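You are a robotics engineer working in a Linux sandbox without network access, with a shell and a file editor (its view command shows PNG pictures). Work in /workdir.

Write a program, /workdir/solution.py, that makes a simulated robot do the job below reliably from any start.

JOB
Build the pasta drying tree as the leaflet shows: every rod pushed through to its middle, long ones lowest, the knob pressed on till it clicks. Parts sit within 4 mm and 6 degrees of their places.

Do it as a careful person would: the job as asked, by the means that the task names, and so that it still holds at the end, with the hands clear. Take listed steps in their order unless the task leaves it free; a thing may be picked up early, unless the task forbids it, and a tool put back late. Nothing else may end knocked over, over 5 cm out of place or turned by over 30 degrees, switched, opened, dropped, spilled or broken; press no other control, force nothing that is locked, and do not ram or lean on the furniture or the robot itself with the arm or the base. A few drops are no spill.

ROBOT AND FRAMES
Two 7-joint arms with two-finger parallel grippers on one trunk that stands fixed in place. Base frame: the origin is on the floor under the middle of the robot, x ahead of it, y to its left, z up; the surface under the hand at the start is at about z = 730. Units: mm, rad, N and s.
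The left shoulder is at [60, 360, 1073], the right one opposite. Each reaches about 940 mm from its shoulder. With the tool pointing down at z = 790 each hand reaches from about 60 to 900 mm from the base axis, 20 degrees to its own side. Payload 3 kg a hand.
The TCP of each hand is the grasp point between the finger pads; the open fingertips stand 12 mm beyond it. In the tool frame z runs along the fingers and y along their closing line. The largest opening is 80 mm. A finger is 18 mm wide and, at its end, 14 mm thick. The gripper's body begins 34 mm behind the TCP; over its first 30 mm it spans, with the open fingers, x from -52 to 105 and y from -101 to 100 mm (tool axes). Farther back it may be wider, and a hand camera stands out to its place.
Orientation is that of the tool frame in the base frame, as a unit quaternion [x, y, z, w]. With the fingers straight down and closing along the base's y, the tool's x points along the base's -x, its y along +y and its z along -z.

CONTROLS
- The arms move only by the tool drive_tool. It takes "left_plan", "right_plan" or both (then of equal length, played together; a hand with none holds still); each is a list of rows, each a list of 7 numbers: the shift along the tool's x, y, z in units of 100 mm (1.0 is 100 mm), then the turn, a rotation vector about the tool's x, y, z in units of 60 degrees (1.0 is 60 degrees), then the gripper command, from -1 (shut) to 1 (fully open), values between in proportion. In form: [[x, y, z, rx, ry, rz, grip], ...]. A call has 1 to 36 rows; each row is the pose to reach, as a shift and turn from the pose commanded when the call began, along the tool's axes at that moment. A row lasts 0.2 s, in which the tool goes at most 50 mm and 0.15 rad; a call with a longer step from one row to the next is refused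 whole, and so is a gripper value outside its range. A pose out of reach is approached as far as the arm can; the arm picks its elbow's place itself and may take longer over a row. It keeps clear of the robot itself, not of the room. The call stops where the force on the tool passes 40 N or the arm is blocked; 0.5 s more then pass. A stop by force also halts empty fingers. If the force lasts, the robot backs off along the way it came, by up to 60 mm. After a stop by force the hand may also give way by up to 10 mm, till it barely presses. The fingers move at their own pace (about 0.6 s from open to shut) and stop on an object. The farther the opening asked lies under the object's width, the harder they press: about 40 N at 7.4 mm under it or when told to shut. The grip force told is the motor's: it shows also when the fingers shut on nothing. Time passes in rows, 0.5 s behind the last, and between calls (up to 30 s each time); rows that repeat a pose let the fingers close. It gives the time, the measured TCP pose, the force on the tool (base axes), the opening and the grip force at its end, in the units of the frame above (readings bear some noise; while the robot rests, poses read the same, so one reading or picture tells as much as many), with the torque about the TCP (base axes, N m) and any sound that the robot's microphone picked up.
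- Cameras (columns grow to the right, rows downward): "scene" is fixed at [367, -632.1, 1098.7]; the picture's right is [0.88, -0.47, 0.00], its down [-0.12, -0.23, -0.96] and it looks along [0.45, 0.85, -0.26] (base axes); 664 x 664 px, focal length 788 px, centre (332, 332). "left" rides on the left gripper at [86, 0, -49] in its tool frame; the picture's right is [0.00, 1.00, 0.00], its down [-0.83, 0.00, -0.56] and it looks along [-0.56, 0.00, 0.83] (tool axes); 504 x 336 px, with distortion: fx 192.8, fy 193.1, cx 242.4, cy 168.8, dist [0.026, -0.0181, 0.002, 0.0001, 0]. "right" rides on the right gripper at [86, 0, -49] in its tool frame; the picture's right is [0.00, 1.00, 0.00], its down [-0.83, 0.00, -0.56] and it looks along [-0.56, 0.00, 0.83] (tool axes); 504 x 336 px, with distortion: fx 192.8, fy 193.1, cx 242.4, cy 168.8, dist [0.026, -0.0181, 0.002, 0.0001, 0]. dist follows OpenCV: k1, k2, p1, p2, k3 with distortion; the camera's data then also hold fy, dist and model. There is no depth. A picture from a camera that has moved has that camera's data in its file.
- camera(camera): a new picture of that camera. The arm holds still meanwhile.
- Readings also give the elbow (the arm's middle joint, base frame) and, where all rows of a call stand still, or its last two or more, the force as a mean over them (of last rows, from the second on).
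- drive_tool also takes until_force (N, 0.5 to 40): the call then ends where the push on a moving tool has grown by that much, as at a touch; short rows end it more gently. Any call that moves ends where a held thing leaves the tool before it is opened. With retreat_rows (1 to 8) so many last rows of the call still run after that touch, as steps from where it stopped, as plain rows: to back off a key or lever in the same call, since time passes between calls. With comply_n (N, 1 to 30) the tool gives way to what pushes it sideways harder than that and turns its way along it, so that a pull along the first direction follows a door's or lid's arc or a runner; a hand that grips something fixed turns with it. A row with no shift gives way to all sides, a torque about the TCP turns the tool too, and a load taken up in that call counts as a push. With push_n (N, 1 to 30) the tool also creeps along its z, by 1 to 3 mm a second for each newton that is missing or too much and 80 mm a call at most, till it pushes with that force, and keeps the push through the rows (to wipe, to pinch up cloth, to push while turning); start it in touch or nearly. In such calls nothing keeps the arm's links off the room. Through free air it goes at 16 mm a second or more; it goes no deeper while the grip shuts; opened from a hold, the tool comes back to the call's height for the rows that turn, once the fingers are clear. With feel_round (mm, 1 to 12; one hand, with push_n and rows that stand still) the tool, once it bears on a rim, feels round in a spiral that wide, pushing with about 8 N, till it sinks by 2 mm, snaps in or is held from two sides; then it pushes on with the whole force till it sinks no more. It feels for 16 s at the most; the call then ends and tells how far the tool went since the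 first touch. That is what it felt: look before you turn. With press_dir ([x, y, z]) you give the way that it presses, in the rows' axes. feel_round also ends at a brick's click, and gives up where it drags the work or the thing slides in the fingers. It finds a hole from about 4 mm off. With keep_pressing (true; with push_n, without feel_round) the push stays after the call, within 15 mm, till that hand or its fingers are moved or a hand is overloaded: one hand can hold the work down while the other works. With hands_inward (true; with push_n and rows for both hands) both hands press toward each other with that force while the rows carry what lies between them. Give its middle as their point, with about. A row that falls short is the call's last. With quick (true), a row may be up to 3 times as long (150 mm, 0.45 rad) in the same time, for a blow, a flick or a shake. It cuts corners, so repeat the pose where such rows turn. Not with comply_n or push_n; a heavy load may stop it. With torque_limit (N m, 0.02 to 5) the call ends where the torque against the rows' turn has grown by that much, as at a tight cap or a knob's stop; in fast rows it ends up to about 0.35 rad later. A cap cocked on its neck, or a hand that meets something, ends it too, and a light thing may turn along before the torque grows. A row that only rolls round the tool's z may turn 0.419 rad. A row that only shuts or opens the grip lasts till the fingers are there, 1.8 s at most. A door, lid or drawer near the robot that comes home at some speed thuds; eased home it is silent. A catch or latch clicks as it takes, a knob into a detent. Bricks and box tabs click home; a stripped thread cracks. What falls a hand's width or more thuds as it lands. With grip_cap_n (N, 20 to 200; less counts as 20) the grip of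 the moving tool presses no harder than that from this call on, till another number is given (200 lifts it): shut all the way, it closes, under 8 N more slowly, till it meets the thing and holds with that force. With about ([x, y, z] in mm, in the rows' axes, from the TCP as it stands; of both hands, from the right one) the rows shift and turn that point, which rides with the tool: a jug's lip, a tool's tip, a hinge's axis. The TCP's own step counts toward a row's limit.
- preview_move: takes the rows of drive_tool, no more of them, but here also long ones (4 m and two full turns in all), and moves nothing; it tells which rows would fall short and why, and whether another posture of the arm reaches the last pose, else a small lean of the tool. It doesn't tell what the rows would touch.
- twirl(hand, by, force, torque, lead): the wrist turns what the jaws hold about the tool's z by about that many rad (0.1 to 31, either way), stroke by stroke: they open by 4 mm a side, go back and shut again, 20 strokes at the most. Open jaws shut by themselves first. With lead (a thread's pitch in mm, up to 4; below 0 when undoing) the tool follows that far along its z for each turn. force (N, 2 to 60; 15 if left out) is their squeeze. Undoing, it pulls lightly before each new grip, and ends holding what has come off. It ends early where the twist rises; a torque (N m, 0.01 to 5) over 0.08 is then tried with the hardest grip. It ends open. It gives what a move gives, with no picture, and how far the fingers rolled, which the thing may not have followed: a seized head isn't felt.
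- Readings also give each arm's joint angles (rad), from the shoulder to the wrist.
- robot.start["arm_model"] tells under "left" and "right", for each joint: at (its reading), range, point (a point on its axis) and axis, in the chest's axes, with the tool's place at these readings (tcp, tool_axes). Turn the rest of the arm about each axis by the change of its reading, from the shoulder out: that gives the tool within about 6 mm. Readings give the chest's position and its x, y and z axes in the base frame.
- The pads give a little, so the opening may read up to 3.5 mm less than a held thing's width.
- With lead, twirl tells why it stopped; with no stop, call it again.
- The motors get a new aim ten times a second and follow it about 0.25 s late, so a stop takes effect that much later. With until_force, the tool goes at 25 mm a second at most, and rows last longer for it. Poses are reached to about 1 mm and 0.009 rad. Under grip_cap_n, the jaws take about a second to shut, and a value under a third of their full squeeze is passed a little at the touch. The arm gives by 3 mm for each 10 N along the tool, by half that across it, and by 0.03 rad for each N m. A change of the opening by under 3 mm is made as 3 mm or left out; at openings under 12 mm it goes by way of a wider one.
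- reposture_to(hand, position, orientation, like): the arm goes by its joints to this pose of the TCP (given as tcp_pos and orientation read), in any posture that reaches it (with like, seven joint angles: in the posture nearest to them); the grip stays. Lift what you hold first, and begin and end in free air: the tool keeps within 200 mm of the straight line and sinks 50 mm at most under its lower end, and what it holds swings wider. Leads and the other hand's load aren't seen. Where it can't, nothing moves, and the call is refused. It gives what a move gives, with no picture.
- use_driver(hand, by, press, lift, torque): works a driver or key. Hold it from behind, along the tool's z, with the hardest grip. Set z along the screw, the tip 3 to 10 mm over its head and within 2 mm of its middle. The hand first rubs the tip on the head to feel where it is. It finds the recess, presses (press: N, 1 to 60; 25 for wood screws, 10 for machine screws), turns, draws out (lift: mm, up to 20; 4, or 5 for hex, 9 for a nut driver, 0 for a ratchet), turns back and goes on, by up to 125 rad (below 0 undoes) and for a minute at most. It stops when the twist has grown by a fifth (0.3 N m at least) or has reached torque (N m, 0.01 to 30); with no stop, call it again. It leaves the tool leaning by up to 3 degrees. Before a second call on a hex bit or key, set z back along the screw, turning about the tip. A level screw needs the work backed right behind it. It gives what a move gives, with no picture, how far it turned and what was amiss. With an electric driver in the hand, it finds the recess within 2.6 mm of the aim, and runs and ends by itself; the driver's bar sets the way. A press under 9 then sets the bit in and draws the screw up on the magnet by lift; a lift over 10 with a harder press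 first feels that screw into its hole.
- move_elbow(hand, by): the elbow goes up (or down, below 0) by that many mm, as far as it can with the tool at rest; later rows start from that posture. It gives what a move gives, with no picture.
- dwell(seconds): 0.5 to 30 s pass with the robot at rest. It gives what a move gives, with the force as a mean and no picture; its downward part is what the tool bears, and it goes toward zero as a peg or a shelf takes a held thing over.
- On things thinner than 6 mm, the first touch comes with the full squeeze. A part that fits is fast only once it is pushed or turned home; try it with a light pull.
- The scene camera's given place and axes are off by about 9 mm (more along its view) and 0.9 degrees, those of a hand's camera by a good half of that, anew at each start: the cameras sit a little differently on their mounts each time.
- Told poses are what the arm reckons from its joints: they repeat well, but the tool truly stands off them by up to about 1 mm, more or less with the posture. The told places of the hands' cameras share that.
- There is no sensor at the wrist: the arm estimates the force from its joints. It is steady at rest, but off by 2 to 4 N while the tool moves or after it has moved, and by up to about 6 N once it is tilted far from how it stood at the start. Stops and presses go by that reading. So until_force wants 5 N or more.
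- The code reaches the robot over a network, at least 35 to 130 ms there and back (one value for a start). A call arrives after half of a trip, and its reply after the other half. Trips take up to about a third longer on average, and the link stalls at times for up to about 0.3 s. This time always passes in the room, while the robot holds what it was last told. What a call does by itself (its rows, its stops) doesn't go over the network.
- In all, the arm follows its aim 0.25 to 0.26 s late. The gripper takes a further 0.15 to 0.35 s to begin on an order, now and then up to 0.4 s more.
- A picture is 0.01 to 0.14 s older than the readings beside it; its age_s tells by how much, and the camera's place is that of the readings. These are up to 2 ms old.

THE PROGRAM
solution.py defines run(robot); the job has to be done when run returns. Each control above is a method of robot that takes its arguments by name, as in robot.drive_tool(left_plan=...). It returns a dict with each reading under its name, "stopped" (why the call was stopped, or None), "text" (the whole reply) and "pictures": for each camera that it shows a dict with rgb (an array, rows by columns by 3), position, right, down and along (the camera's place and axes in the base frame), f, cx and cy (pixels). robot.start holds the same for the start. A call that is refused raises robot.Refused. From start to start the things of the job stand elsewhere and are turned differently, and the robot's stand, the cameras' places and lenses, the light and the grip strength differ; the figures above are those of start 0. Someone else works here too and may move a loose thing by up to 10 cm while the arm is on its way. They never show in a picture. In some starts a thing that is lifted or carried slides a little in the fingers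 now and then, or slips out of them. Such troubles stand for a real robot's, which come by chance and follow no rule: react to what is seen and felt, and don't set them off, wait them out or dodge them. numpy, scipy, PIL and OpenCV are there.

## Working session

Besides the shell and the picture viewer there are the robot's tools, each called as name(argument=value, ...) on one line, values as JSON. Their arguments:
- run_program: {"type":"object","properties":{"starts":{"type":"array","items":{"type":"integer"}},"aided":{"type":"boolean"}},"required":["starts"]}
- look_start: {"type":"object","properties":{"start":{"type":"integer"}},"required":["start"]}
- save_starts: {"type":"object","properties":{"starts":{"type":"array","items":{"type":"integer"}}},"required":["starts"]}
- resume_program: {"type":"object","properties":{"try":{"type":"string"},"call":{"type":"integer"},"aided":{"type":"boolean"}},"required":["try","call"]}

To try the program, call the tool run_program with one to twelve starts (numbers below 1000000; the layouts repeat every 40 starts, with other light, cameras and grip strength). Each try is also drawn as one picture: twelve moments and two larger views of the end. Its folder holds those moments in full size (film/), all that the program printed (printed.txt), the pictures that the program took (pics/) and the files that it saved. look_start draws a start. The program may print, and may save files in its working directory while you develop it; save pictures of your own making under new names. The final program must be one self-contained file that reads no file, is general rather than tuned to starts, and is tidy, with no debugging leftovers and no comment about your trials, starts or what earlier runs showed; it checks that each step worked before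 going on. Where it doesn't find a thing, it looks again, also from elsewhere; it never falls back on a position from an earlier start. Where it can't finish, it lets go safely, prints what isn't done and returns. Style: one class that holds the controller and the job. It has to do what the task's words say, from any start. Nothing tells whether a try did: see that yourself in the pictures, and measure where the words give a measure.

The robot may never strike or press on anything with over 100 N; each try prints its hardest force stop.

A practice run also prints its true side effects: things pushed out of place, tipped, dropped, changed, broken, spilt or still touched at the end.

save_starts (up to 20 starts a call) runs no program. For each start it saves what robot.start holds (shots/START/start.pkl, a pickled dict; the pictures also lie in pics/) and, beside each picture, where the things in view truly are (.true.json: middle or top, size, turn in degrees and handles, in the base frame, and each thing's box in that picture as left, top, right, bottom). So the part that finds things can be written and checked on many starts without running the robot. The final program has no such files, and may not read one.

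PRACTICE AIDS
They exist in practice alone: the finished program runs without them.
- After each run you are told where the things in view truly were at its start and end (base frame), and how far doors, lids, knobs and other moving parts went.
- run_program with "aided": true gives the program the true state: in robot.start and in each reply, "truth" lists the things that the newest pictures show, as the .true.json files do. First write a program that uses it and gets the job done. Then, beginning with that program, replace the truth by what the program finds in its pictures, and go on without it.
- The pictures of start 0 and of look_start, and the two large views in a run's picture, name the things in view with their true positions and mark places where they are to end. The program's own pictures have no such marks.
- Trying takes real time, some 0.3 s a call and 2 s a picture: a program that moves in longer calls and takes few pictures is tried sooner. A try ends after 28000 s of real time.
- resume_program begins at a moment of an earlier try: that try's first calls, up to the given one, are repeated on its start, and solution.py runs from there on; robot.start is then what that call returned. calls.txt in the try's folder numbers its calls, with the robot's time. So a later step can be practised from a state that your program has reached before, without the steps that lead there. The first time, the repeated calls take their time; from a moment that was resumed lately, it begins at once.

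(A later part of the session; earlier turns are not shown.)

```bash
cd /workdir; cat dev/p1_base.py
```

```text
"""Builds the pasta drying tree: post into the foot, six rods from the bottom up, knob on top.

Units are mm, rad and N. A pose is a 4 x 4 matrix in the robot's base frame.
"""
import itertools
import re
from types import SimpleNamespace

import cv2
import numpy as np
from scipy import ndimage
from scipy.sparse import csgraph
from scipy.spatial.transform import Rotation

X, Y, Z = np.eye(3)
DEG = np.pi / 180
SIDES = ("left", "right")

# ---------------------------------------------------------------- the kit
# Foot: origin in the middle of its top, x along the long side of the socket.
FOOT_HALF, FOOT_HEIGHT = 70.0, 30.0
SOCKET_HALF, SOCKET_BEVEL = (14.25, 10.25), 2.0
# Post: origin on the shoulder that rests on the foot, z up to the peg, x as the foot's.
POST_HALF, POST_LENGTH = 16.0, 210.0
TENON_HALF, TENON_LENGTH = (14.0, 10.0), 24.0
PEG_RADIUS, PEG_LENGTH = 5.0, 12.0
BORE_RADIUS, BORE_BEVEL = 5.3, 1.8
# The bores from the bottom up: height, the post's axis that they follow, and their rod's colour.
BORES = ((79.0, 1, "green"), (101.0, 0, "green"), (123.0, 1, "yellow"),
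         (145.0, 0, "yellow"), (167.0, 1, "red"), (189.0, 0, "red"))
# Rod: origin in its middle, z along it.
ROD_RADIUS, ROD_TIP, ROD_MARK = 5.0, 30.0, 19.0
ROD_LENGTH = {"green": 260.0, "yellow": 220.0, "red": 180.0}
# Knob: origin in the middle of its bored end, z to its tip; outline as (z, radius).
KNOB_OUTLINE = np.array([(0, 12), (15, 12), (22, 15.4), (31, 14.4), (38, 7), (41, 0.5)])
KNOB_BALL = 26.0
TABLE_Z, BOARD_Z = 730.0, 742.0
BOARD_HALF = (150.0, 370.0)

# ---------------------------------------------------------------- poses


def unit(v):
    v = np.asarray(v, float)
    return v / np.linalg.norm(v, axis=-1, keepdims=True)


def pose(position=(0, 0, 0), axes=np.eye(3)):
    T = np.eye(4)
    T[:3, :3], T[:3, 3] = axes, position
    return T


def turn(axis, angle):
    return pose(axes=Rotation.from_rotvec(np.asarray(axis, float) * angle).as_matrix())


def frame(position, z, x):
    """The pose with this z axis whose x axis is nearest to x."""
    z = unit(z)
    x = unit(x - z * np.dot(x, z))
    return pose(position, np.c_[x, np.cross(z, x), z])


def inv(T):
    return np.linalg.inv(T)


def apply(T, points):
    return np.asarray(points, float) @ T[:3, :3].T + T[:3, 3]


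def shifted(T, shift):
    return pose(shift) @ T


def nudge(step):
    """The pose of a shift step[:3] and a rotation vector step[3:]."""
    return pose(step[:3], Rotation.from_rotvec(step[3:]).as_matrix())


def step_of(T):
    return np.r_[T[:3, 3], Rotation.from_matrix(T[:3, :3]).as_rotvec()]


def apart(A, B):
    """Distance and angle between two poses."""
    step = step_of(inv(A) @ B)
    return np.linalg.norm(step[:3]), np.linalg.norm(step[3:])


def between(A, B, share):
    return A @ nudge(step_of(inv(A) @ B) * share)


def angle_between(a, b):
    return np.arccos(np.clip(np.dot(unit(a), unit(b)), -1, 1))


def swing(a, b):
    """The least turn that takes direction a to direction b."""
    axis = np.cross(a, b)
    return turn(axis / max(np.linalg.norm(axis), 1e-12), angle_between(a, b))


# ---------------------------------------------------------------- the arms
# Joint angles are those of the right arm; the left one reads the odd joints with the other sign.
JOINT_SIGN = {"left": np.array([-1, 1, -1, 1, -1, 1, -1]), "right": np.ones(7)}
LINKS = ((0, 0, 0), (0, 0, 0), (0, 0, 316), (82.5, 0, 0), (-82.5, 0, 384), (0, 0, 0), (-88, 0, 107))
FLANGE_TO_TCP = 100.0
MOUNT = pose((86, 0, -49.1), np.c_[Y, unit((-0.8269, 0, -0.5623)), unit((-0.5623, 0, 0.8269))])


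def spin(axis, angles):
    """Rotation matrices about y (axis 1) or z (axis 2) for an array of angles."""
    R = np.zeros(np.shape(angles) + (3, 3))
    i, j = (axis + 1) % 3, (axis + 2) % 3
    R[..., axis, axis] = 1
    R[..., i, i] = R[..., j, j] = np.cos(angles)
    R[..., j, i] = np.sin(angles)
    R[..., i, j] = -R[..., j, i]
    return R


def link_poses(shoulder, q):
    """Poses of the seven links and of the tool, for any array of joint vectors."""
    q = np.asarray(q, float)
    T = np.zeros(q.shape[:-1] + (8, 4, 4))
    T[..., 3, 3] = 1
    R, p = np.eye(3), shoulder
    for k, offset in enumerate(LINKS):
        p = p + R @ np.array(offset, float)
        R = R @ spin(2 - k % 2, q[..., k])
        T[..., k, :3, :3], T[..., k, :3, 3] = R, p
    T[..., 7, :3, :3], T[..., 7, :3, 3] = R, p + R[..., 2] * FLANGE_TO_TCP
    return T


def jacobian(links):
    """How the tool moves with each joint; shifts count in units of 300 mm."""
    axes = np.stack([links[..., k, :3, 2 - k % 2] for k in range(7)], -2)
    arms = links[..., 7:, :3, 3] - links[..., :7, :3, 3]
    return np.swapaxes(np.concatenate([np.cross(axes, arms) / 300, axes], -1), -1, -2)


def postures(arm, tool, step=2 * DEG):
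    """All joint vectors within the joints' ranges that reach the tool pose, by the last joint."""
    q7 = np.tile(np.arange(arm.low[6], arm.high[6], step), 2)
    flipped = np.arange(len(q7)) >= len(q7) // 2
    R6 = tool[:3, :3] @ spin(2, -q7)
    wrist = tool[:3, 3] - arm.shoulder - R6 @ (LINKS[6] + Z * FLANGE_TO_TCP)
    upper, fore = np.add(LINKS[2], LINKS[3]), np.array(LINKS[4], float)
    bend = ((wrist ** 2).sum(1) - upper @ upper - fore @ fore) / (2 * np.linalg.norm(upper) * np.linalg.norm(fore))
    q4 = angle_between(upper, fore) + np.arccos(np.clip(bend, -1, 1))
    in_fore = -(spin(1, -q4) @ upper + fore)
    in_wrist = -np.einsum("nji,nj->ni", R6, wrist)
    sine = -in_wrist[:, 1] / in_fore[:, 0]
    q5 = np.arcsin(np.clip(sine, -1, 1))
    q5 = np.where(flipped, np.pi - q5, q5)
    q6 = np.arctan2(in_fore[:, 0] * np.cos(q5), in_fore[:, 2]) - np.arctan2(in_wrist[:, 0], in_wrist[:, 2])
    R3 = R6 @ spin(1, -q6) @ spin(2, -q5) @ spin(1, -q4)
    q1, q3 = np.arctan2(R3[:, 1, 2], R3[:, 0, 2]), np.arctan2(R3[:, 2, 1], -R3[:, 2, 0])
    q = np.c_[q1, np.arccos(np.clip(R3[:, 2, 2], -1, 1)), q3, q4, q5, q6, q7][(abs(bend) < 1) & (abs(sine) < 1)]
    q = np.r_[q, q * (1, -1, 1, 1, 1, 1, 1) + np.pi * np.array((1, 0, 1, 0, 0, 0, 0))]
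    q = (q - arm.low) % (2 * np.pi) + arm.low
    return q[(q < arm.high).all(1)]


def follow(arm, q, tools):
    """The joint vectors by which the arm follows these tool poses from q, or None if it can't."""
    path = []
    for tool in tools:
        for _ in range(12):
            links = link_poses(arm.shoulder, q)
            error = np.r_[(tool[:3, 3] - links[7, :3, 3]) / 300,
                          Rotation.from_matrix(tool[:3, :3] @ links[7, :3, :3].T).as_rotvec()]
            if np.linalg.norm(error) < 3e-4:
                break
            J = jacobian(links)
            q = q + np.clip(J.T @ np.linalg.solve(J @ J.T + 2e-4 * np.eye(6), error), -0.3, 0.3)
        else:
            return None
        if (q < arm.low).any() or (q > arm.high).any():
            return None
        path.append(q)


def strain(arm, q):
    """How awkward postures are: joints near their ends, a stretched arm, an elbow low or inward."""
    room = np.minimum(q - arm.low, arm.high - q)
    elbow = link_poses(arm.shoulder, q)[..., 3, :3, 3] - arm.shoulder
    inward = -elbow[..., 1] * np.sign(arm.shoulder[1])
    return ((np.maximum(0.45 - room, 0) ** 2).sum(-1) * 12 + np.maximum(1.2 - q[..., 3], 0) ** 2 * 8
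            + (np.maximum(inward - 130, 0) / 100) ** 2 + (np.maximum(120 - elbow[..., 2], 0) / 150) ** 2
            + 0.05 * (q[..., [0, 2]] ** 2).sum(-1) + 0.1 * q[..., 4] ** 2)


# ---------------------------------------------------------------- shapes and clearances
# The robot and what it holds are balls (x, y, z, radius); the room is made of rounded blocks.


def balls(xs, ys, zs, radius):
    return np.array([(x, y, z, radius) for x in xs for y in ys for z in zs], float)


FINGER_PAD = balls((-7, 0, 7), (2, 12), (10, 3, -4), 2)
FINGER = np.vstack([FINGER_PAD] + [balls((-5.5, 5.5), [y], [z], 5) for y, z in ((13, -12), (18, -18), (21, -24), (21, -30))])
PALM = np.vstack([
    balls((-9, 9), np.linspace(-92, 92, 15), [-43], 9), balls([0], np.linspace(-78, 78, 9), [-62], 24),
    balls([0], np.linspace(-72, 72, 7), [-85], 31), balls([0], (-90, 90), (-62, -82, -104), 15),
    balls([-44], (-8, 8), (-49, -62, -76), 9), balls([91], [0], [-66], 21),
    balls([45], [0], [-85], 10), balls([62], [0], [-78], 10),
    balls([0], [0], (-120, -160), 48), balls([0], (-60, 60), [-122], 33)])
ARM = {2: balls([0], [0], (-190, -90, 0), 70), 3: balls([0], (-35, 35), [0], 68),
       4: np.r_[balls([0], [0], (-290, -210), 68), balls([0], (-55, 55), (-130, -65, 0), 56)],
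       5: np.r_[balls([-44], [0], [0], 55), balls([-88], [0], (-35, 10), 52)]}


def hand_balls(opening):
    finger = FINGER + (0, opening / 2, 0, 0)
    return np.vstack([finger, finger * (1, -1, 1, 1), PALM])


def moved_balls(T, shape):
    """The balls of a shape at one pose or at an array of poses."""
    centres = shape[:, :3] @ np.swapaxes(T[..., :3, :3], -1, -2) + T[..., None, :3, 3]
    return np.concatenate([centres, np.broadcast_to(shape[:, 3:], centres.shape[:-1] + (1,))], -1)


def arm_balls(links):
    return np.concatenate([moved_balls(links[..., k, :, :], shape) for k, shape in ARM.items()], -2)


def block(T, centre, half, radius=0.0):
    return T @ pose(centre), np.array(half, float), radius


def clearance(shape, blocks):
    """The least gap between balls (last two axes) and blocks; below 0 where they overlap."""
    least = np.full(shape.shape[:-2], 500.0)
    for T, half, radius in blocks:
        out = abs((shape[..., :3] - T[:3, 3]) @ T[:3, :3]) - half
        gap = np.linalg.norm(np.maximum(out, 0), axis=-1) + np.minimum(out.max(-1), 0)
        least = np.minimum(least, (gap - shape[..., 3]).min(-1) - radius)
    return least


def part_blocks(kind, T):
    if kind == "foot":
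        return [block(T, (0, 0, -FOOT_HEIGHT / 2), (FOOT_HALF, FOOT_HALF, FOOT_HEIGHT / 2))]
    if kind == "post":
        return [block(T, (0, 0, POST_LENGTH / 2), (POST_HALF, POST_HALF, POST_LENGTH / 2)),
                block(T, (0, 0, -TENON_LENGTH / 2), (*TENON_HALF, TENON_LENGTH / 2)),
                block(T, (0, 0, POST_LENGTH), (0, 0, PEG_LENGTH - PEG_RADIUS), PEG_RADIUS)]
    if kind == "knob":
        return [block(T, (0, 0, KNOB_BALL), (0, 0, 0), 15.5), block(T, (0, 0, 8), (3, 3, 1), 9)]
    return [block(T, (0, 0, 0), (0, 0, ROD_LENGTH[kind] / 2 - 3), ROD_RADIUS)]


def part_balls(kind):
    if kind == "post":
        return np.vstack([balls((-10, 10), (-10, 10), np.linspace(6, POST_LENGTH - 6, 14), 6.5),
                          balls((-8, 8), (-4, 4), [6 - TENON_LENGTH], 6), balls([0], [0], [POST_LENGTH + 7], 5)])
    if kind == "knob":
        return np.r_[balls([0], [0], [KNOB_BALL], 15), balls((-5, 5), (-5, 5), [6], 6)]
    half = ROD_LENGTH[kind] / 2 - ROD_RADIUS
    return balls([0], [0], np.linspace(-half, half, int(half / 5)), ROD_RADIUS)
```

```bash
cd /workdir; cat dev/p3_motion.py; cat dev/exp1.py; cat solution.py; cat dev/devtruth.py; cat dev/geo.py
```

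```text
class Setback(Exception):
    """A step did not work; the parts have to be looked at again."""


class PastaTree:
    """The controller of both arms and the job."""

    def __init__(self, robot):
        self.robot = robot
        self.random = np.random.default_rng(0)
        self.arms = {}
        for side in SIDES:
            model = robot.start["arm_model"][side]
            ends = np.array(model["range"]) * JOINT_SIGN[side][:, None]
            self.arms[side] = SimpleNamespace(
                side=side, shoulder=np.add(model["point"][0], robot.start["chest position"]),
                low=ends.min(1) + 0.04, high=ends.max(1) - 0.04, opening=80.0, held=None)
        self.take_readings(robot.start)
        for arm in self.arms.values():
            arm.aim = arm.tool
        self.cameras = {name: SimpleNamespace(pose=np.eye(4)) for name in SIDES + ("scene",)}
        self.parts = {}
        self.fixtures = [block(np.eye(4), (700, 0, TABLE_Z - 200), (1500, 1500, 200))]

    # ------------------------------------------------------------ driving the arms

    def take_readings(self, reply):
        self.reply = reply
        for side, arm in self.arms.items():
            arm.tool = pose(reply[side + "_tcp_pos"], Rotation.from_quat(reply[side + "_orientation"]).as_matrix())
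            arm.q = np.array(reply[side + "_joint angles"]) * JOINT_SIGN[side]
            arm.width = reply[side + "_gripper_width"]
            arm.force = np.array(reply[side + "_wrist_force"])

    def drive(self, arm, tools, **options):
        """Plays these tool poses as rows. Tells whether the arm got through them."""
        for first in range(0, len(tools), 36):
            rows = [[*(step_of(inv(arm.aim) @ tool) / np.repeat((100, 60 * DEG), 3)).tolist(), arm.opening / 40 - 1]
                    for tool in tools[first:first + 36]]
            self.take_readings(self.robot.drive_tool(**{arm.side + "_plan": rows}, **options))
            if self.reply["stopped"] or "out of reach" in self.reply["text"]:
                arm.aim = arm.tool
                return False
            arm.aim = tools[first:first + 36][-1]
        return True

    @staticmethod
    def straight(start, end, stride=30.0):
        distance, angle = apart(start, end)
        count = int(np.ceil(max(distance / stride, angle / (stride * 0.004), 1e-6)))
        return [between(start, end, (k + 1) / count) for k in range(count)]

    def line(self, arm, tool, stride=30.0, **options):
        return self.drive(arm, self.straight(arm.aim, tool, stride), **options)

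    def set_jaws(self, arm, opening, **options):
        arm.opening = float(np.clip(opening, 0, 80))
        self.drive(arm, [arm.aim] * 2, **options)

    # ------------------------------------------------------------ keeping clear

    def obstacles(self, arm, without=()):
        """Everything that this arm has to keep clear of, as blocks."""
        other = self.arms[SIDES[arm.side == "left"]]
        links = link_poses(other.shoulder, other.q)
        blocks = self.fixtures + [
            block(links[7], (-10, 0, -72), (22, 82, 20), 22), block(links[7], (0, 0, -10), (4, other.opening / 2 + 18, 16), 10),
            block(links[7], (60, 0, -70), (30, 0, 0), 26), block(links[7], (0, 0, -185), (0, 0, 55), 65),
            block(links[5], (-30, 0, 0), (30, 0, 0), 95), block(links[4], (0, 0, -190), (0, 0, 190), 100),
            block(links[2], (0, 0, -150), (0, 0, 150), 100)]
        for part in self.parts.values():
            if part is not arm.held and not any(part is skipped for skipped in without):
                blocks = blocks + part_blocks(part.kind, self.place_of(part))
        return blocks

    def place_of(self, part):
        """A part's pose in the base frame; that of a held part is kept in the tool's frame."""
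        return part.pose if part.hand is None else part.hand.aim @ part.pose

    @staticmethod
    def hand_shape(arm):
        shape = hand_balls(arm.opening)
        return shape if arm.held is None else np.r_[shape, moved_balls(arm.held.pose, part_balls(arm.held.kind))]

    @staticmethod
    def room(arm, q, shape, blocks):
        """The clearance of the whole arm at these postures; the links get an extra allowance."""
        links = link_poses(arm.shoulder, q)
        return np.minimum(clearance(moved_balls(links[..., 7, :, :], shape), blocks),
                          clearance(arm_balls(links), blocks) - 5)

    def good_postures(self, arm, tool, blocks, near=None):
        """Clear postures for a tool pose with their costs, the best first."""
        q = postures(arm, tool)
        gap = clearance(arm_balls(link_poses(arm.shoulder, q)), blocks)
        cost = strain(arm, q) + (np.maximum(45 - gap, 0) / 30) ** 2
        if near is not None:
            cost = cost + 0.04 * ((q - near) ** 2).sum(1)
        order = [k for k in np.argsort(cost) if gap[k] > 12]
        return q[order], cost[order]

    def posture_for(self, arm, tools, blocks, near=None):
        """The best posture at the first of these poses from which the arm can follow the others."""
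        candidates, costs = self.good_postures(arm, tools[0], blocks, near)
        steps = [T for a, b in zip(tools, tools[1:]) for T in self.straight(a, b, 40)]
        best, tried = (None, np.inf), []
        for q, cost in zip(candidates, costs):
            if cost >= best[1] or len(tried) == 4:
                break
            if any(abs(q - other).max() < 0.4 for other in tried):
                continue
            tried.append(q)
            path = follow(arm, q, [tools[0]] + steps)
            if path is not None and clearance(arm_balls(link_poses(arm.shoulder, path)), blocks).min() > 10:
                cost += strain(arm, path).max() - strain(arm, q)
                best = min(best, (q, cost), key=lambda pair: pair[1])
        return best

    def route(self, arm, goal):
        """Clear joint waypoints from here to the goal, or None; a load stays over the table if it can."""
        shape, blocks = self.hand_shape(arm), self.obstacles(arm)
        ends = np.array([arm.q, goal])
        end_tools = link_poses(arm.shoulder, ends)[:, 7]
        end_room = self.room(arm, ends, shape, blocks)
        nodes = list(ends)
        for q, tool in zip(ends, end_tools):
            for shift in (60 * Z, 140 * Z, 240 * Z, 120 * Z - 90 * X, -90 * tool[:3, 2], 80 * Z - 120 * tool[:3, 2]):
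                path = follow(arm, q, self.straight(tool, shifted(tool, shift), 60))
                nodes += [] if path is None else [path[-1]]
        pairs = self.random.integers(len(nodes), size=(2, 220))
        share = self.random.random((220, 1))
        mixed = np.array(nodes)[pairs[0]] * share + np.array(nodes)[pairs[1]] * (1 - share)
        scatter = self.random.normal(size=mixed.shape) * self.random.uniform(0.05, 0.45, (220, 1))
        nodes = np.r_[nodes, np.clip(mixed + scatter, arm.low + 0.1, arm.high - 0.1)]

        def is_clear(q, margin, over_table):
            tools = link_poses(arm.shoulder, q)[:, 7]
            away = np.linalg.norm(tools[:, None, :3, 3] - end_tools[:, :3, 3], axis=-1)
            clear = self.room(arm, q, shape, blocks) > np.minimum(margin, (end_room - 1.5 + 0.15 * away).min(1))
            if over_table:
                clear &= tools[:, 0, 3] > min(end_tools[:, 0, 3].min() - 25, self.near_edge + 60)
                clear &= tools[:, 2, 3] < end_tools[:, 2, 3].max() + 150
            return clear

        for margin, over_table in ((25, arm.held is not None), (15, False)):
            usable = nodes[is_clear(nodes, margin, over_table) | (np.arange(len(nodes)) < 2)]
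            length = np.linalg.norm((usable[:, None] - usable) * (2, 2, 1.5, 1.5, 1, 1, 0.6), axis=-1) + 0.2
            checked = set()
            for _ in range(250):
                _, before = csgraph.dijkstra(length, indices=1, return_predecessors=True)
                if before[0] < 0:
                    break
                path = [0]
                while path[-1] != 1:
                    path.append(before[path[-1]])
                for a, b in zip(path, path[1:]):
                    count = int(length[a, b] / 0.05) + 2
                    if (a, b) not in checked and not is_clear(np.linspace(usable[a], usable[b], count), margin, over_table).all():
                        length[a, b] = length[b, a] = 0
                        break
                    checked.add((a, b))
                else:
                    return usable[path[1:]]
        return None

    def travel(self, arm, goal):
        """Takes the arm through free air to a posture."""
        waypoints = self.route(arm, goal)
        if waypoints is None:
            raise Setback(f"no clear way for the {arm.side} arm")
        for start, end in zip([arm.q, *waypoints], waypoints):
            count = int(abs((end - start) * (1, 1, 1, 1, 0.8, 1, 0.5)).max() / 0.9) + 1
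            for q in np.linspace(start, end, count + 1)[1:]:
                tool = link_poses(arm.shoulder, q)[7]
                try:
                    self.take_readings(self.robot.reposture_to(
                        hand=arm.side, position=tool[:3, 3].tolist(), like=(q * JOINT_SIGN[arm.side]).tolist(),
                        orientation=Rotation.from_matrix(tool[:3, :3]).as_quat().tolist()))
                    arm.aim = arm.tool if self.reply["stopped"] else tool
                except self.robot.Refused as refusal:
                    print('REFUSED', refusal)
                    count = int(abs(q - arm.q).max() / 0.04) + 1
                    self.drive(arm, list(link_poses(arm.shoulder, np.linspace(arm.q, q, count + 1)[1:])[:, 7]))
                if apart(arm.aim, tool)[0] > 5 or self.reply["stopped"]:
                    raise Setback(f"the {arm.side} arm stopped on its way: {self.reply['stopped']}")

    def go(self, arm, tools, without=()):
        """Travels to the first of these poses, in a posture from which the others can be followed."""
        q, _ = self.posture_for(arm, tools, self.obstacles(arm, without), arm.q)
        if q is None:
            raise Setback(f"a pose is out of the {arm.side} arm's reach")
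        self.travel(arm, q)

    def take_viewpoint(self, arm, target, wish, distance, without=(), spread=1.0):
        """Brings a hand's camera to look at a point, from as near to the wished direction as it can."""
        shape, blocks = self.hand_shape(arm), self.obstacles(arm)
        screens = self.obstacles(arm, without)
        options = []
        for bearing, slope, far in itertools.product(np.arange(0, 360, 15) * DEG, np.arange(10, 86, 12.5) * DEG, (1, 1.25, 1.6)):
            along = np.array((np.cos(slope) * np.cos(bearing), np.cos(slope) * np.sin(bearing), -np.sin(slope)))
            cost = (angle_between(along, wish) / (0.45 * spread)) ** 2 + 2 * (far - 1)
            options.append((cost, frame(target - along * distance * far, along, np.cross(Z, along))))
        best = (None, np.inf)
        for cost, camera in sorted(options, key=lambda option: option[0]):
            if cost > min(best[1], 16):
                break
            sight = np.linspace(camera[:3, 3], target - 25 * camera[:3, 2], 25)
            if clearance(np.c_[sight, np.full(25, 8.0)], screens) < 0:
                continue
            for roll in np.arange(8) * 45 * DEG:
                tool = camera @ turn(Z, roll) @ turn(X, -5 * DEG) @ inv(self.cameras[arm.side].pose) @ inv(MOUNT)
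                if clearance(moved_balls(tool, shape), blocks) > 28:
                    q, extra = self.good_postures(arm, tool, blocks, arm.q)
                    if len(q) and cost + extra[0] < best[1]:
                        best = (q[0], cost + extra[0])
        if best[0] is None:
            raise Setback(f"the {arm.side} camera can't get a view")
        self.travel(arm, best[0])
import sys; sys.path.insert(0,'/workdir/dev')
exec(open('/workdir/dev/p1_base.py').read()); exec(open('/workdir/dev/p3_motion.py').read())
from devtruth import poses_of
import pickle
np.set_printoptions(precision=2,suppress=True,linewidth=200)
DOWN=frame((0,0,0),-Z,-X)
class E(PastaTree):
    log=[]
    def setup(s):
        P=poses_of(s.robot.start['truth']); s.P=P
        for k in ('foot','post','knob'):
            if k in P: s.parts[k]=SimpleNamespace(kind=k,pose=P[k],hand=None)
        for i,(k,T) in enumerate(P['rods']): s.parts[f'rod{i}']=SimpleNamespace(kind=k,pose=T,hand=None)
        F=P['foot']; s.near_edge=F[0,3]-200
        s.fixtures+=[block(F,(0,-10,-36),(150,370,6)),block(F,(30,190,-20),(30,28,10)),block(F,(300,0,100),(50,250,150))]
    def pic(s,*cs):
        for c in cs:
            o=s.robot.camera(camera=c); s.log.append((c,o,s.reply,{k:a.aim for k,a in s.arms.items()}))
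        pickle.dump(s.log,open('log.pkl','wb'))
        return o
    def say(s,tag,arm):
        extra=[l for l in s.reply['text'].split('\n') if not re.match(r'(left|right)_|clock|chest|left joints|right joints',l)]
        print(tag,'t',s.reply['clock'],'err',arm.tool[:3,3]-arm.aim[:3,3],'at',arm.tool[:3,3],'F',arm.force,'w',arm.width,s.reply[arm.side+'_finger_force'],s.reply['stopped'],extra)
    def watch(s,arm,target,az,el,dist):
        a=np.array([np.cos(el*DEG)*np.cos(az*DEG),np.cos(el*DEG)*np.sin(az*DEG),-np.sin(el*DEG)])
        C=frame(target-a*dist,a,np.cross(Z,a))
        s.go(arm,[C@inv(MOUNT)])
exec(open('/workdir/dev/exp1.py').read())
def run(robot):
    print(list(robot.start.keys())[-6:])
    st=pickle.load(open('/workdir/shots/36/start.pkl','rb')); robot.start.setdefault('arm_model',st['arm_model'])
    from devtruth import truth_of
    robot.start['truth']=truth_of(36)
    s=E(robot); s.setup(); L,R=s.arms['left'],s.arms['right']; F=s.P['foot']; post=s.parts['post']; post.pose=F; L.opening=60
    rods=sorted([p for p in s.parts.values() if p.kind in ROD_LENGTH],key=lambda p:-p.pose[1,3])
    s.go(R,[pose((600,-100,900))@DOWN])
    s.take_viewpoint(L,F[:3,3]+100*Z,unit((1,-1,-.6)),190,[post])
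    s.set_jaws(R,28)
    for (h,ax,col),roll in list(zip(BORES,(25,-20,25,-20,25,-20)))[:3]:
        rod=[r for r in rods if r.kind==col][0]; rods.remove(rod)
        G=frame((0,0,-85),-X,-Z)@turn(Y,-10*DEG)
        T=rod.pose@G
        s.go(R,[shifted(T,50*Z),T]); s.pic('right')
        s.line(R,T,15); s.set_jaws(R,0); s.say('grip',R)
        rod.hand=R; R.held=rod; rod.pose=inv(G)
        s.line(R,shifted(T,50*Z),20); s.pic('right')
        half=ROD_LENGTH[col]/2
        at=lambda d: home@pose((0,0,d-16-half))@G
        cs={}
        for roll in range(-60,61,10):
            home=frame(F[:3,3]+h*Z,F[:3,ax],Z)@turn(Z,roll*DEG)
            cs[roll]=round(float(s.posture_for(R,[at(-12),at(half+16)],s.obstacles(R),R.q)[1]+(roll/60)**2),2)
        print(cs); roll=min(cs,key=cs.get)
        home=frame(F[:3,3]+h*Z,F[:3,ax],Z)@turn(Z,roll*DEG)
        s.go(R,[at(-12),at(half+16)]); s.say('front',R); print(R.q)
        s.pic('right','left','scene')
        for d in (0,4,8,16,30,45,80,half+16):
            s.line(R,at(d),4,until_force=7); s.say(f'd{d}',R)
            if d in (8,45): s.pic('right','left')
            if s.reply['stopped']: break
        s.set_jaws(R,28); rod.pose=home; rod.hand=None; R.held=None
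        s.line(R,R.aim@pose((0,0,-30))); s.line(R,shifted(R.aim,-60*F[:3,ax]))
        o=s.pic('right','left','scene'); print([(t['centre'],t['yaw'],t['tilt']) for t in o['truth'] if t['centre'][2]>800 or 'foot' in t['name']])
from p1_base import *
import json,pickle
def truth_of(i):
    out={}
    for c in ('scene','left','right'):
        for t in json.load(open(f'/workdir/shots/{i%40}/pics/000_{c}.true.json'))['things']: out[(t['name'],tuple(t['centre']))]=t
    return list(out.values())
def poses_of(things):
    P={'rods':[]}
    for t in things:
        c=np.array(t['centre'],float); y=t['yaw']*DEG; n=t['name']
        if n=='marble foot': P['foot']=pose(c+15*Z)@turn(Z,y+np.pi/2)
        if n=='drying tree post':
            if t['tilt']>45: P['post']=frame(c,[np.sin(y),-np.cos(y),0],Z)@pose((0,0,-99))
            else: P['post']=pose(c-99*Z)@turn(Z,y+np.pi/2)
        if n=='top knob':
            tl=t['tilt']*DEG; P['knob']=frame(c,[np.sin(y)*np.sin(tl),-np.cos(y)*np.sin(tl),np.cos(tl)],Z if tl>.3 else X)@pose((0,0,-20.5))
        if 'rod' in n: P['rods'].append(({'l':'green','m':'yellow','s':'red'}[n[0]],frame(c,[np.cos(y),np.sin(y),0],Z)))
    return P
def make_arm(side,start):
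    m=start['arm_model'][side]; r=np.array(m['range'])*JOINT_SIGN[side][:,None]
    return SimpleNamespace(side=side,shoulder=np.array(m['point'][0])+start['chest position'],low=r.min(1)+.03,high=r.max(1)-.03)
import numpy as np, cv2, pickle
def proj(c,P):
    P=np.asarray(P,float)
    R=np.c_[c['right'],c['down'],c['along']]
    q=(P-c['position'])@R
    x=q[...,0]/q[...,2]; y=q[...,1]/q[...,2]
    if 'dist' in c:
        k1,k2,p1,p2,k3=c['dist']; r2=x*x+y*y; g=1+k1*r2+k2*r2*r2
        x,y=x*g+2*p1*x*y+p2*(r2+2*x*x), y*g+p1*(r2+2*y*y)+2*p2*x*y
    return np.stack([c['f']*x+c['cx'],c.get('fy',c['f'])*y+c['cy']],-1)
def ortho(c,o,u,v,U,V,s=8,grid=10):
    a=np.arange(U[0]*s,U[1]*s)/s; b=np.arange(V[0]*s,V[1]*s)/s
    P=np.array(o)+a[None,:,None]*np.array(u)+b[:,None,None]*np.array(v)
    m=proj(c,P).astype(np.float32)
    im=cv2.remap(np.ascontiguousarray(c['rgb']),m[...,0],m[...,1],cv2.INTER_CUBIC)
    if grid:
        for i in range(int(np.ceil(U[0]/grid))*grid,U[1],grid):
            cv2.line(im,(int((i-U[0])*s),0),(int((i-U[0])*s),10),(0,255,255),1); cv2.putText(im,str(i),(int((i-U[0])*s)+2,20),0,.35,(0,255,255))
        for i in range(int(np.ceil(V[0]/grid))*grid,V[1],grid):
            cv2.line(im,(0,int((i-V[0])*s)),(10,int((i-V[0])*s)),(0,255,255),1); cv2.putText(im,str(i),(12,int((i-V[0])*s)+4),0,.35,(0,255,255))
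    return im
def save(n,im): cv2.imwrite('/workdir/dev/v/'+n+'.png',im[...,::-1])
```

```bash
cd /workdir; ls runs/011_start36/pics runs/009_start36/pics runs/005_start36/pics; python3 dev/mont.py dev/v/m011.png 3 504 $(ls runs/011_start36/pics/*.png | grep -v scene | head -12); cat dev/mont.py
```

```text
runs/005_start36/pics:
000_left.json
000_left.png
000_right.json
000_right.png
000_scene.json
000_scene.png
003_left.json
003_left.png
006_left.json
006_left.png
010_left.json
010_left.png
014_left.json
014_left.png
017_left.json
017_left.png
021_left.json
021_left.png
024_left.json
024_left.png
028_left.json
028_left.png
031_left.json
031_left.png
035_left.json
035_left.png
038_left.json
038_left.png
042_left.json
042_left.png
045_right.json
045_right.png
049_right.json
049_right.png
053_right.json
053_right.png
054_scene.json
054_scene.png

runs/009_start36/pics:
000_left.json
000_left.png
000_right.json
000_right.png
000_scene.json
000_scene.png
005_left.json
005_left.png
008_left.json
008_left.png
011_left.json
011_left.png
018_left.json
018_left.png
019_right.json
019_right.png
020_scene.json
020_scene.png
022_right.json
022_right.png
028_right.json
028_right.png
034_left.json
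034_left.png
035_right.json
035_right.png
036_scene.json
036_scene.png
039_left.json
039_left.png
040_right.json
040_right.png
041_scene.json
041_scene.png

runs/011_start36/pics:
051_right.json
051_right.png
056_right.json
056_right.png
059_right.json
059_right.png
060_left.json
060_left.png
061_scene.json
061_scene.png
065_right.json
065_right.png
066_left.json
066_left.png
071_right.json
071_right.png
072_left.json
072_left.png
079_right.json
079_right.png
080_left.json
080_left.png
081_scene.json
081_scene.png
084_right.json
084_right.png
089_right.json
089_right.png
094_right.json
094_right.png
095_left.json
095_left.png
096_scene.json
096_scene.png
100_right.json
100_right.png
101_left.json
101_left.png
106_right.json
106_right.png
107_left.json
107_left.png
113_right.json
113_right.png
114_left.json
114_left.png
115_scene.json
115_scene.png
118_right.json
118_right.png
123_right.json
123_right.png
125_right.json
125_right.png
126_left.json
126_left.png
127_scene.json
127_scene.png
131_right.json
131_right.png
132_left.json
132_left.png
137_right.json
137_right.png
138_left.json
138_left.png
145_right.json
145_right.png
146_left.json
146_left.png
147_scene.json
147_scene.png
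import sys,glob,os
from PIL import Image, ImageDraw
def mont(files,out,cols=4,w=504):
    ims=[Image.open(f).convert('RGB') for f in files]
    h=max(int(i.height*w/i.width) for i in ims if i.width!=i.height) if any(i.width!=i.height for i in ims) else w
    rows=(len(ims)+cols-1)//cols
    W=Image.new('RGB',(cols*w,rows*h))
    for k,(i,f) in enumerate(zip(ims,files)):
        s=min(w/i.width,h/i.height)
        i=i.resize((int(i.width*s),int(i.height*s)),Image.BICUBIC)
        ImageDraw.Draw(i).text((3,3),os.path.basename(f),fill=(255,255,0))
        W.paste(i,((k%cols)*w,(k//cols)*h))
    W.save(out)
if __name__=='__main__':
    mont(sys.argv[4:],sys.argv[1],int(sys.argv[2]),int(sys.argv[3]))
```

View /workdir/start0/pics/000_scene.png

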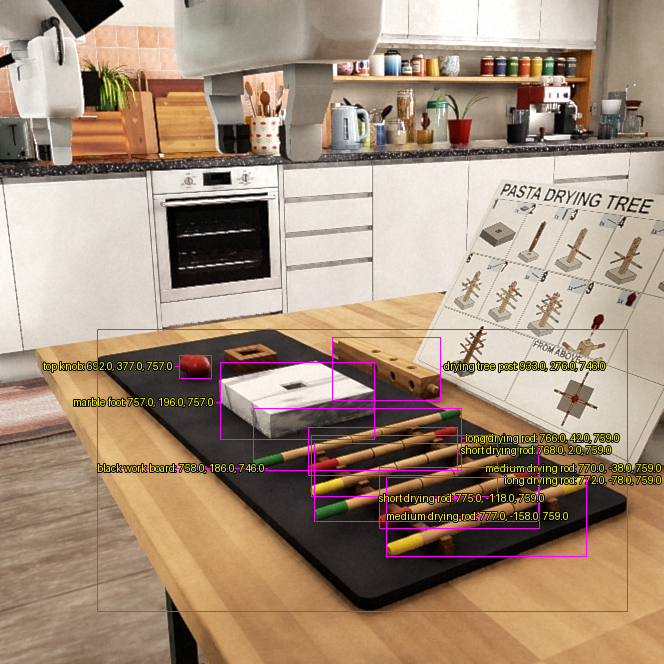

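View /workdir/dev/v/m011.png

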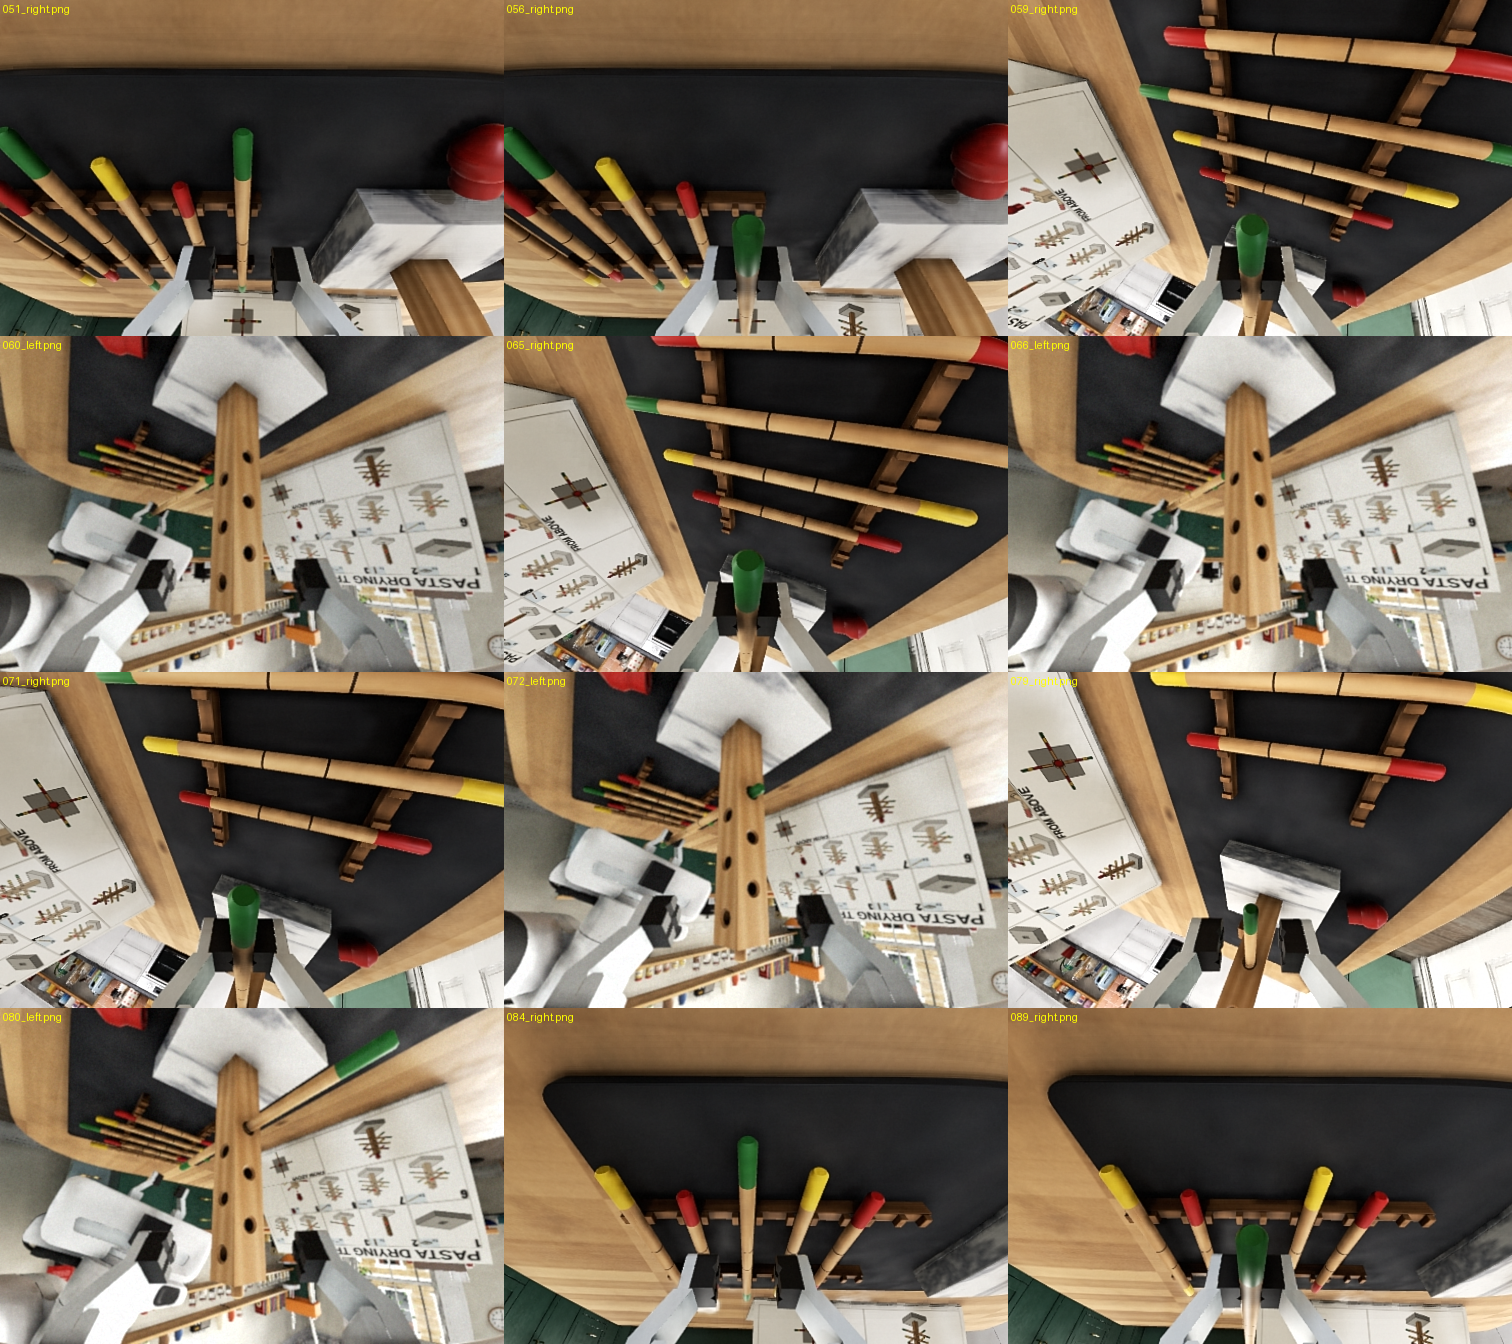

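```bash
cd /workdir; python3 dev/mont.py dev/v/m005.png 3 504 $(ls runs/005_start36/pics/*.png | grep -v scene | grep -v 000_ | head -15); cat shots/36/pics/000_scene.true.json | head -c 2500
```

```text
{"time_s": 0.0, "things": [{"name": "marble foot", "centre": [727.0, 211.0, 757.0], "size": [140.0, 140.0, 30.0], "yaw": -86.0, "tilt": 0, "foot_top_z": [742.0, 772.0], "box": [267, 332, 393, 415]}, {"name": "drying tree post", "centre": [718.0, 567.0, 758.0], "size": [32.0, 32.0, 246.0], "yaw": 83.0, "tilt": 90, "foot_top_z": [742.0, 774.0], "box": [133, 526, 415, 636]}, {"name": "long drying rod", "centre": [748.0, -64.0, 759.0], "size": [260.0, 10.0, 10.0], "yaw": 4.0, "tilt": 0, "foot_top_z": [754.0, 764.0], "box": [269, 276, 438, 289]}, {"name": "long drying rod", "centre": [739.0, 56.0, 759.0], "size": [260.0, 10.0, 10.0], "yaw": 4.0, "tilt": 0, "foot_top_z": [754.0, 764.0], "box": [254, 308, 439, 324]}, {"name": "medium drying rod", "centre": [754.0, -143.0, 759.0], "size": [220.0, 10.0, 10.0], "yaw": 4.0, "tilt": 0, "foot_top_z": [754.0, 764.0], "box": [290, 257, 425, 269]}, {"name": "medium drying rod", "centre": [745.0, -24.0, 759.0], "size": [220.0, 10.0, 10.0], "yaw": 4.0, "tilt": 0, "foot_top_z": [754.0, 764.0], "box": [278, 286, 425, 299]}, {"name": "short drying rod", "centre": [742.0, 16.0, 759.0], "size": [180.0, 10.0, 10.0], "yaw": 4.0, "tilt": 0, "foot_top_z": [754.0, 764.0], "box": [286, 298, 410, 310]}, {"name": "short drying rod", "centre": [751.0, -103.0, 759.0], "size": [180.0, 10.0, 10.0], "yaw": 4.0, "tilt": 0, "foot_top_z": [754.0, 764.0], "box": [298, 267, 412, 278]}, {"name": "top knob", "centre": [618.0, 176.0, 757.0], "size": [31.0, 31.0, 41.0], "yaw": -154.0, "tilt": 95, "foot_top_z": [740.0, 775.0], "box": [406, 353, 440, 378]}, {"name":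 "black work board", "centre": [728.0, 201.0, 746.0], "size": [740.0, 300.0, 32.0], "yaw": -86.0, "tilt": 0, "foot_top_z": [730.0, 762.0], "box": [119, 263, 469, 623]}]}
```

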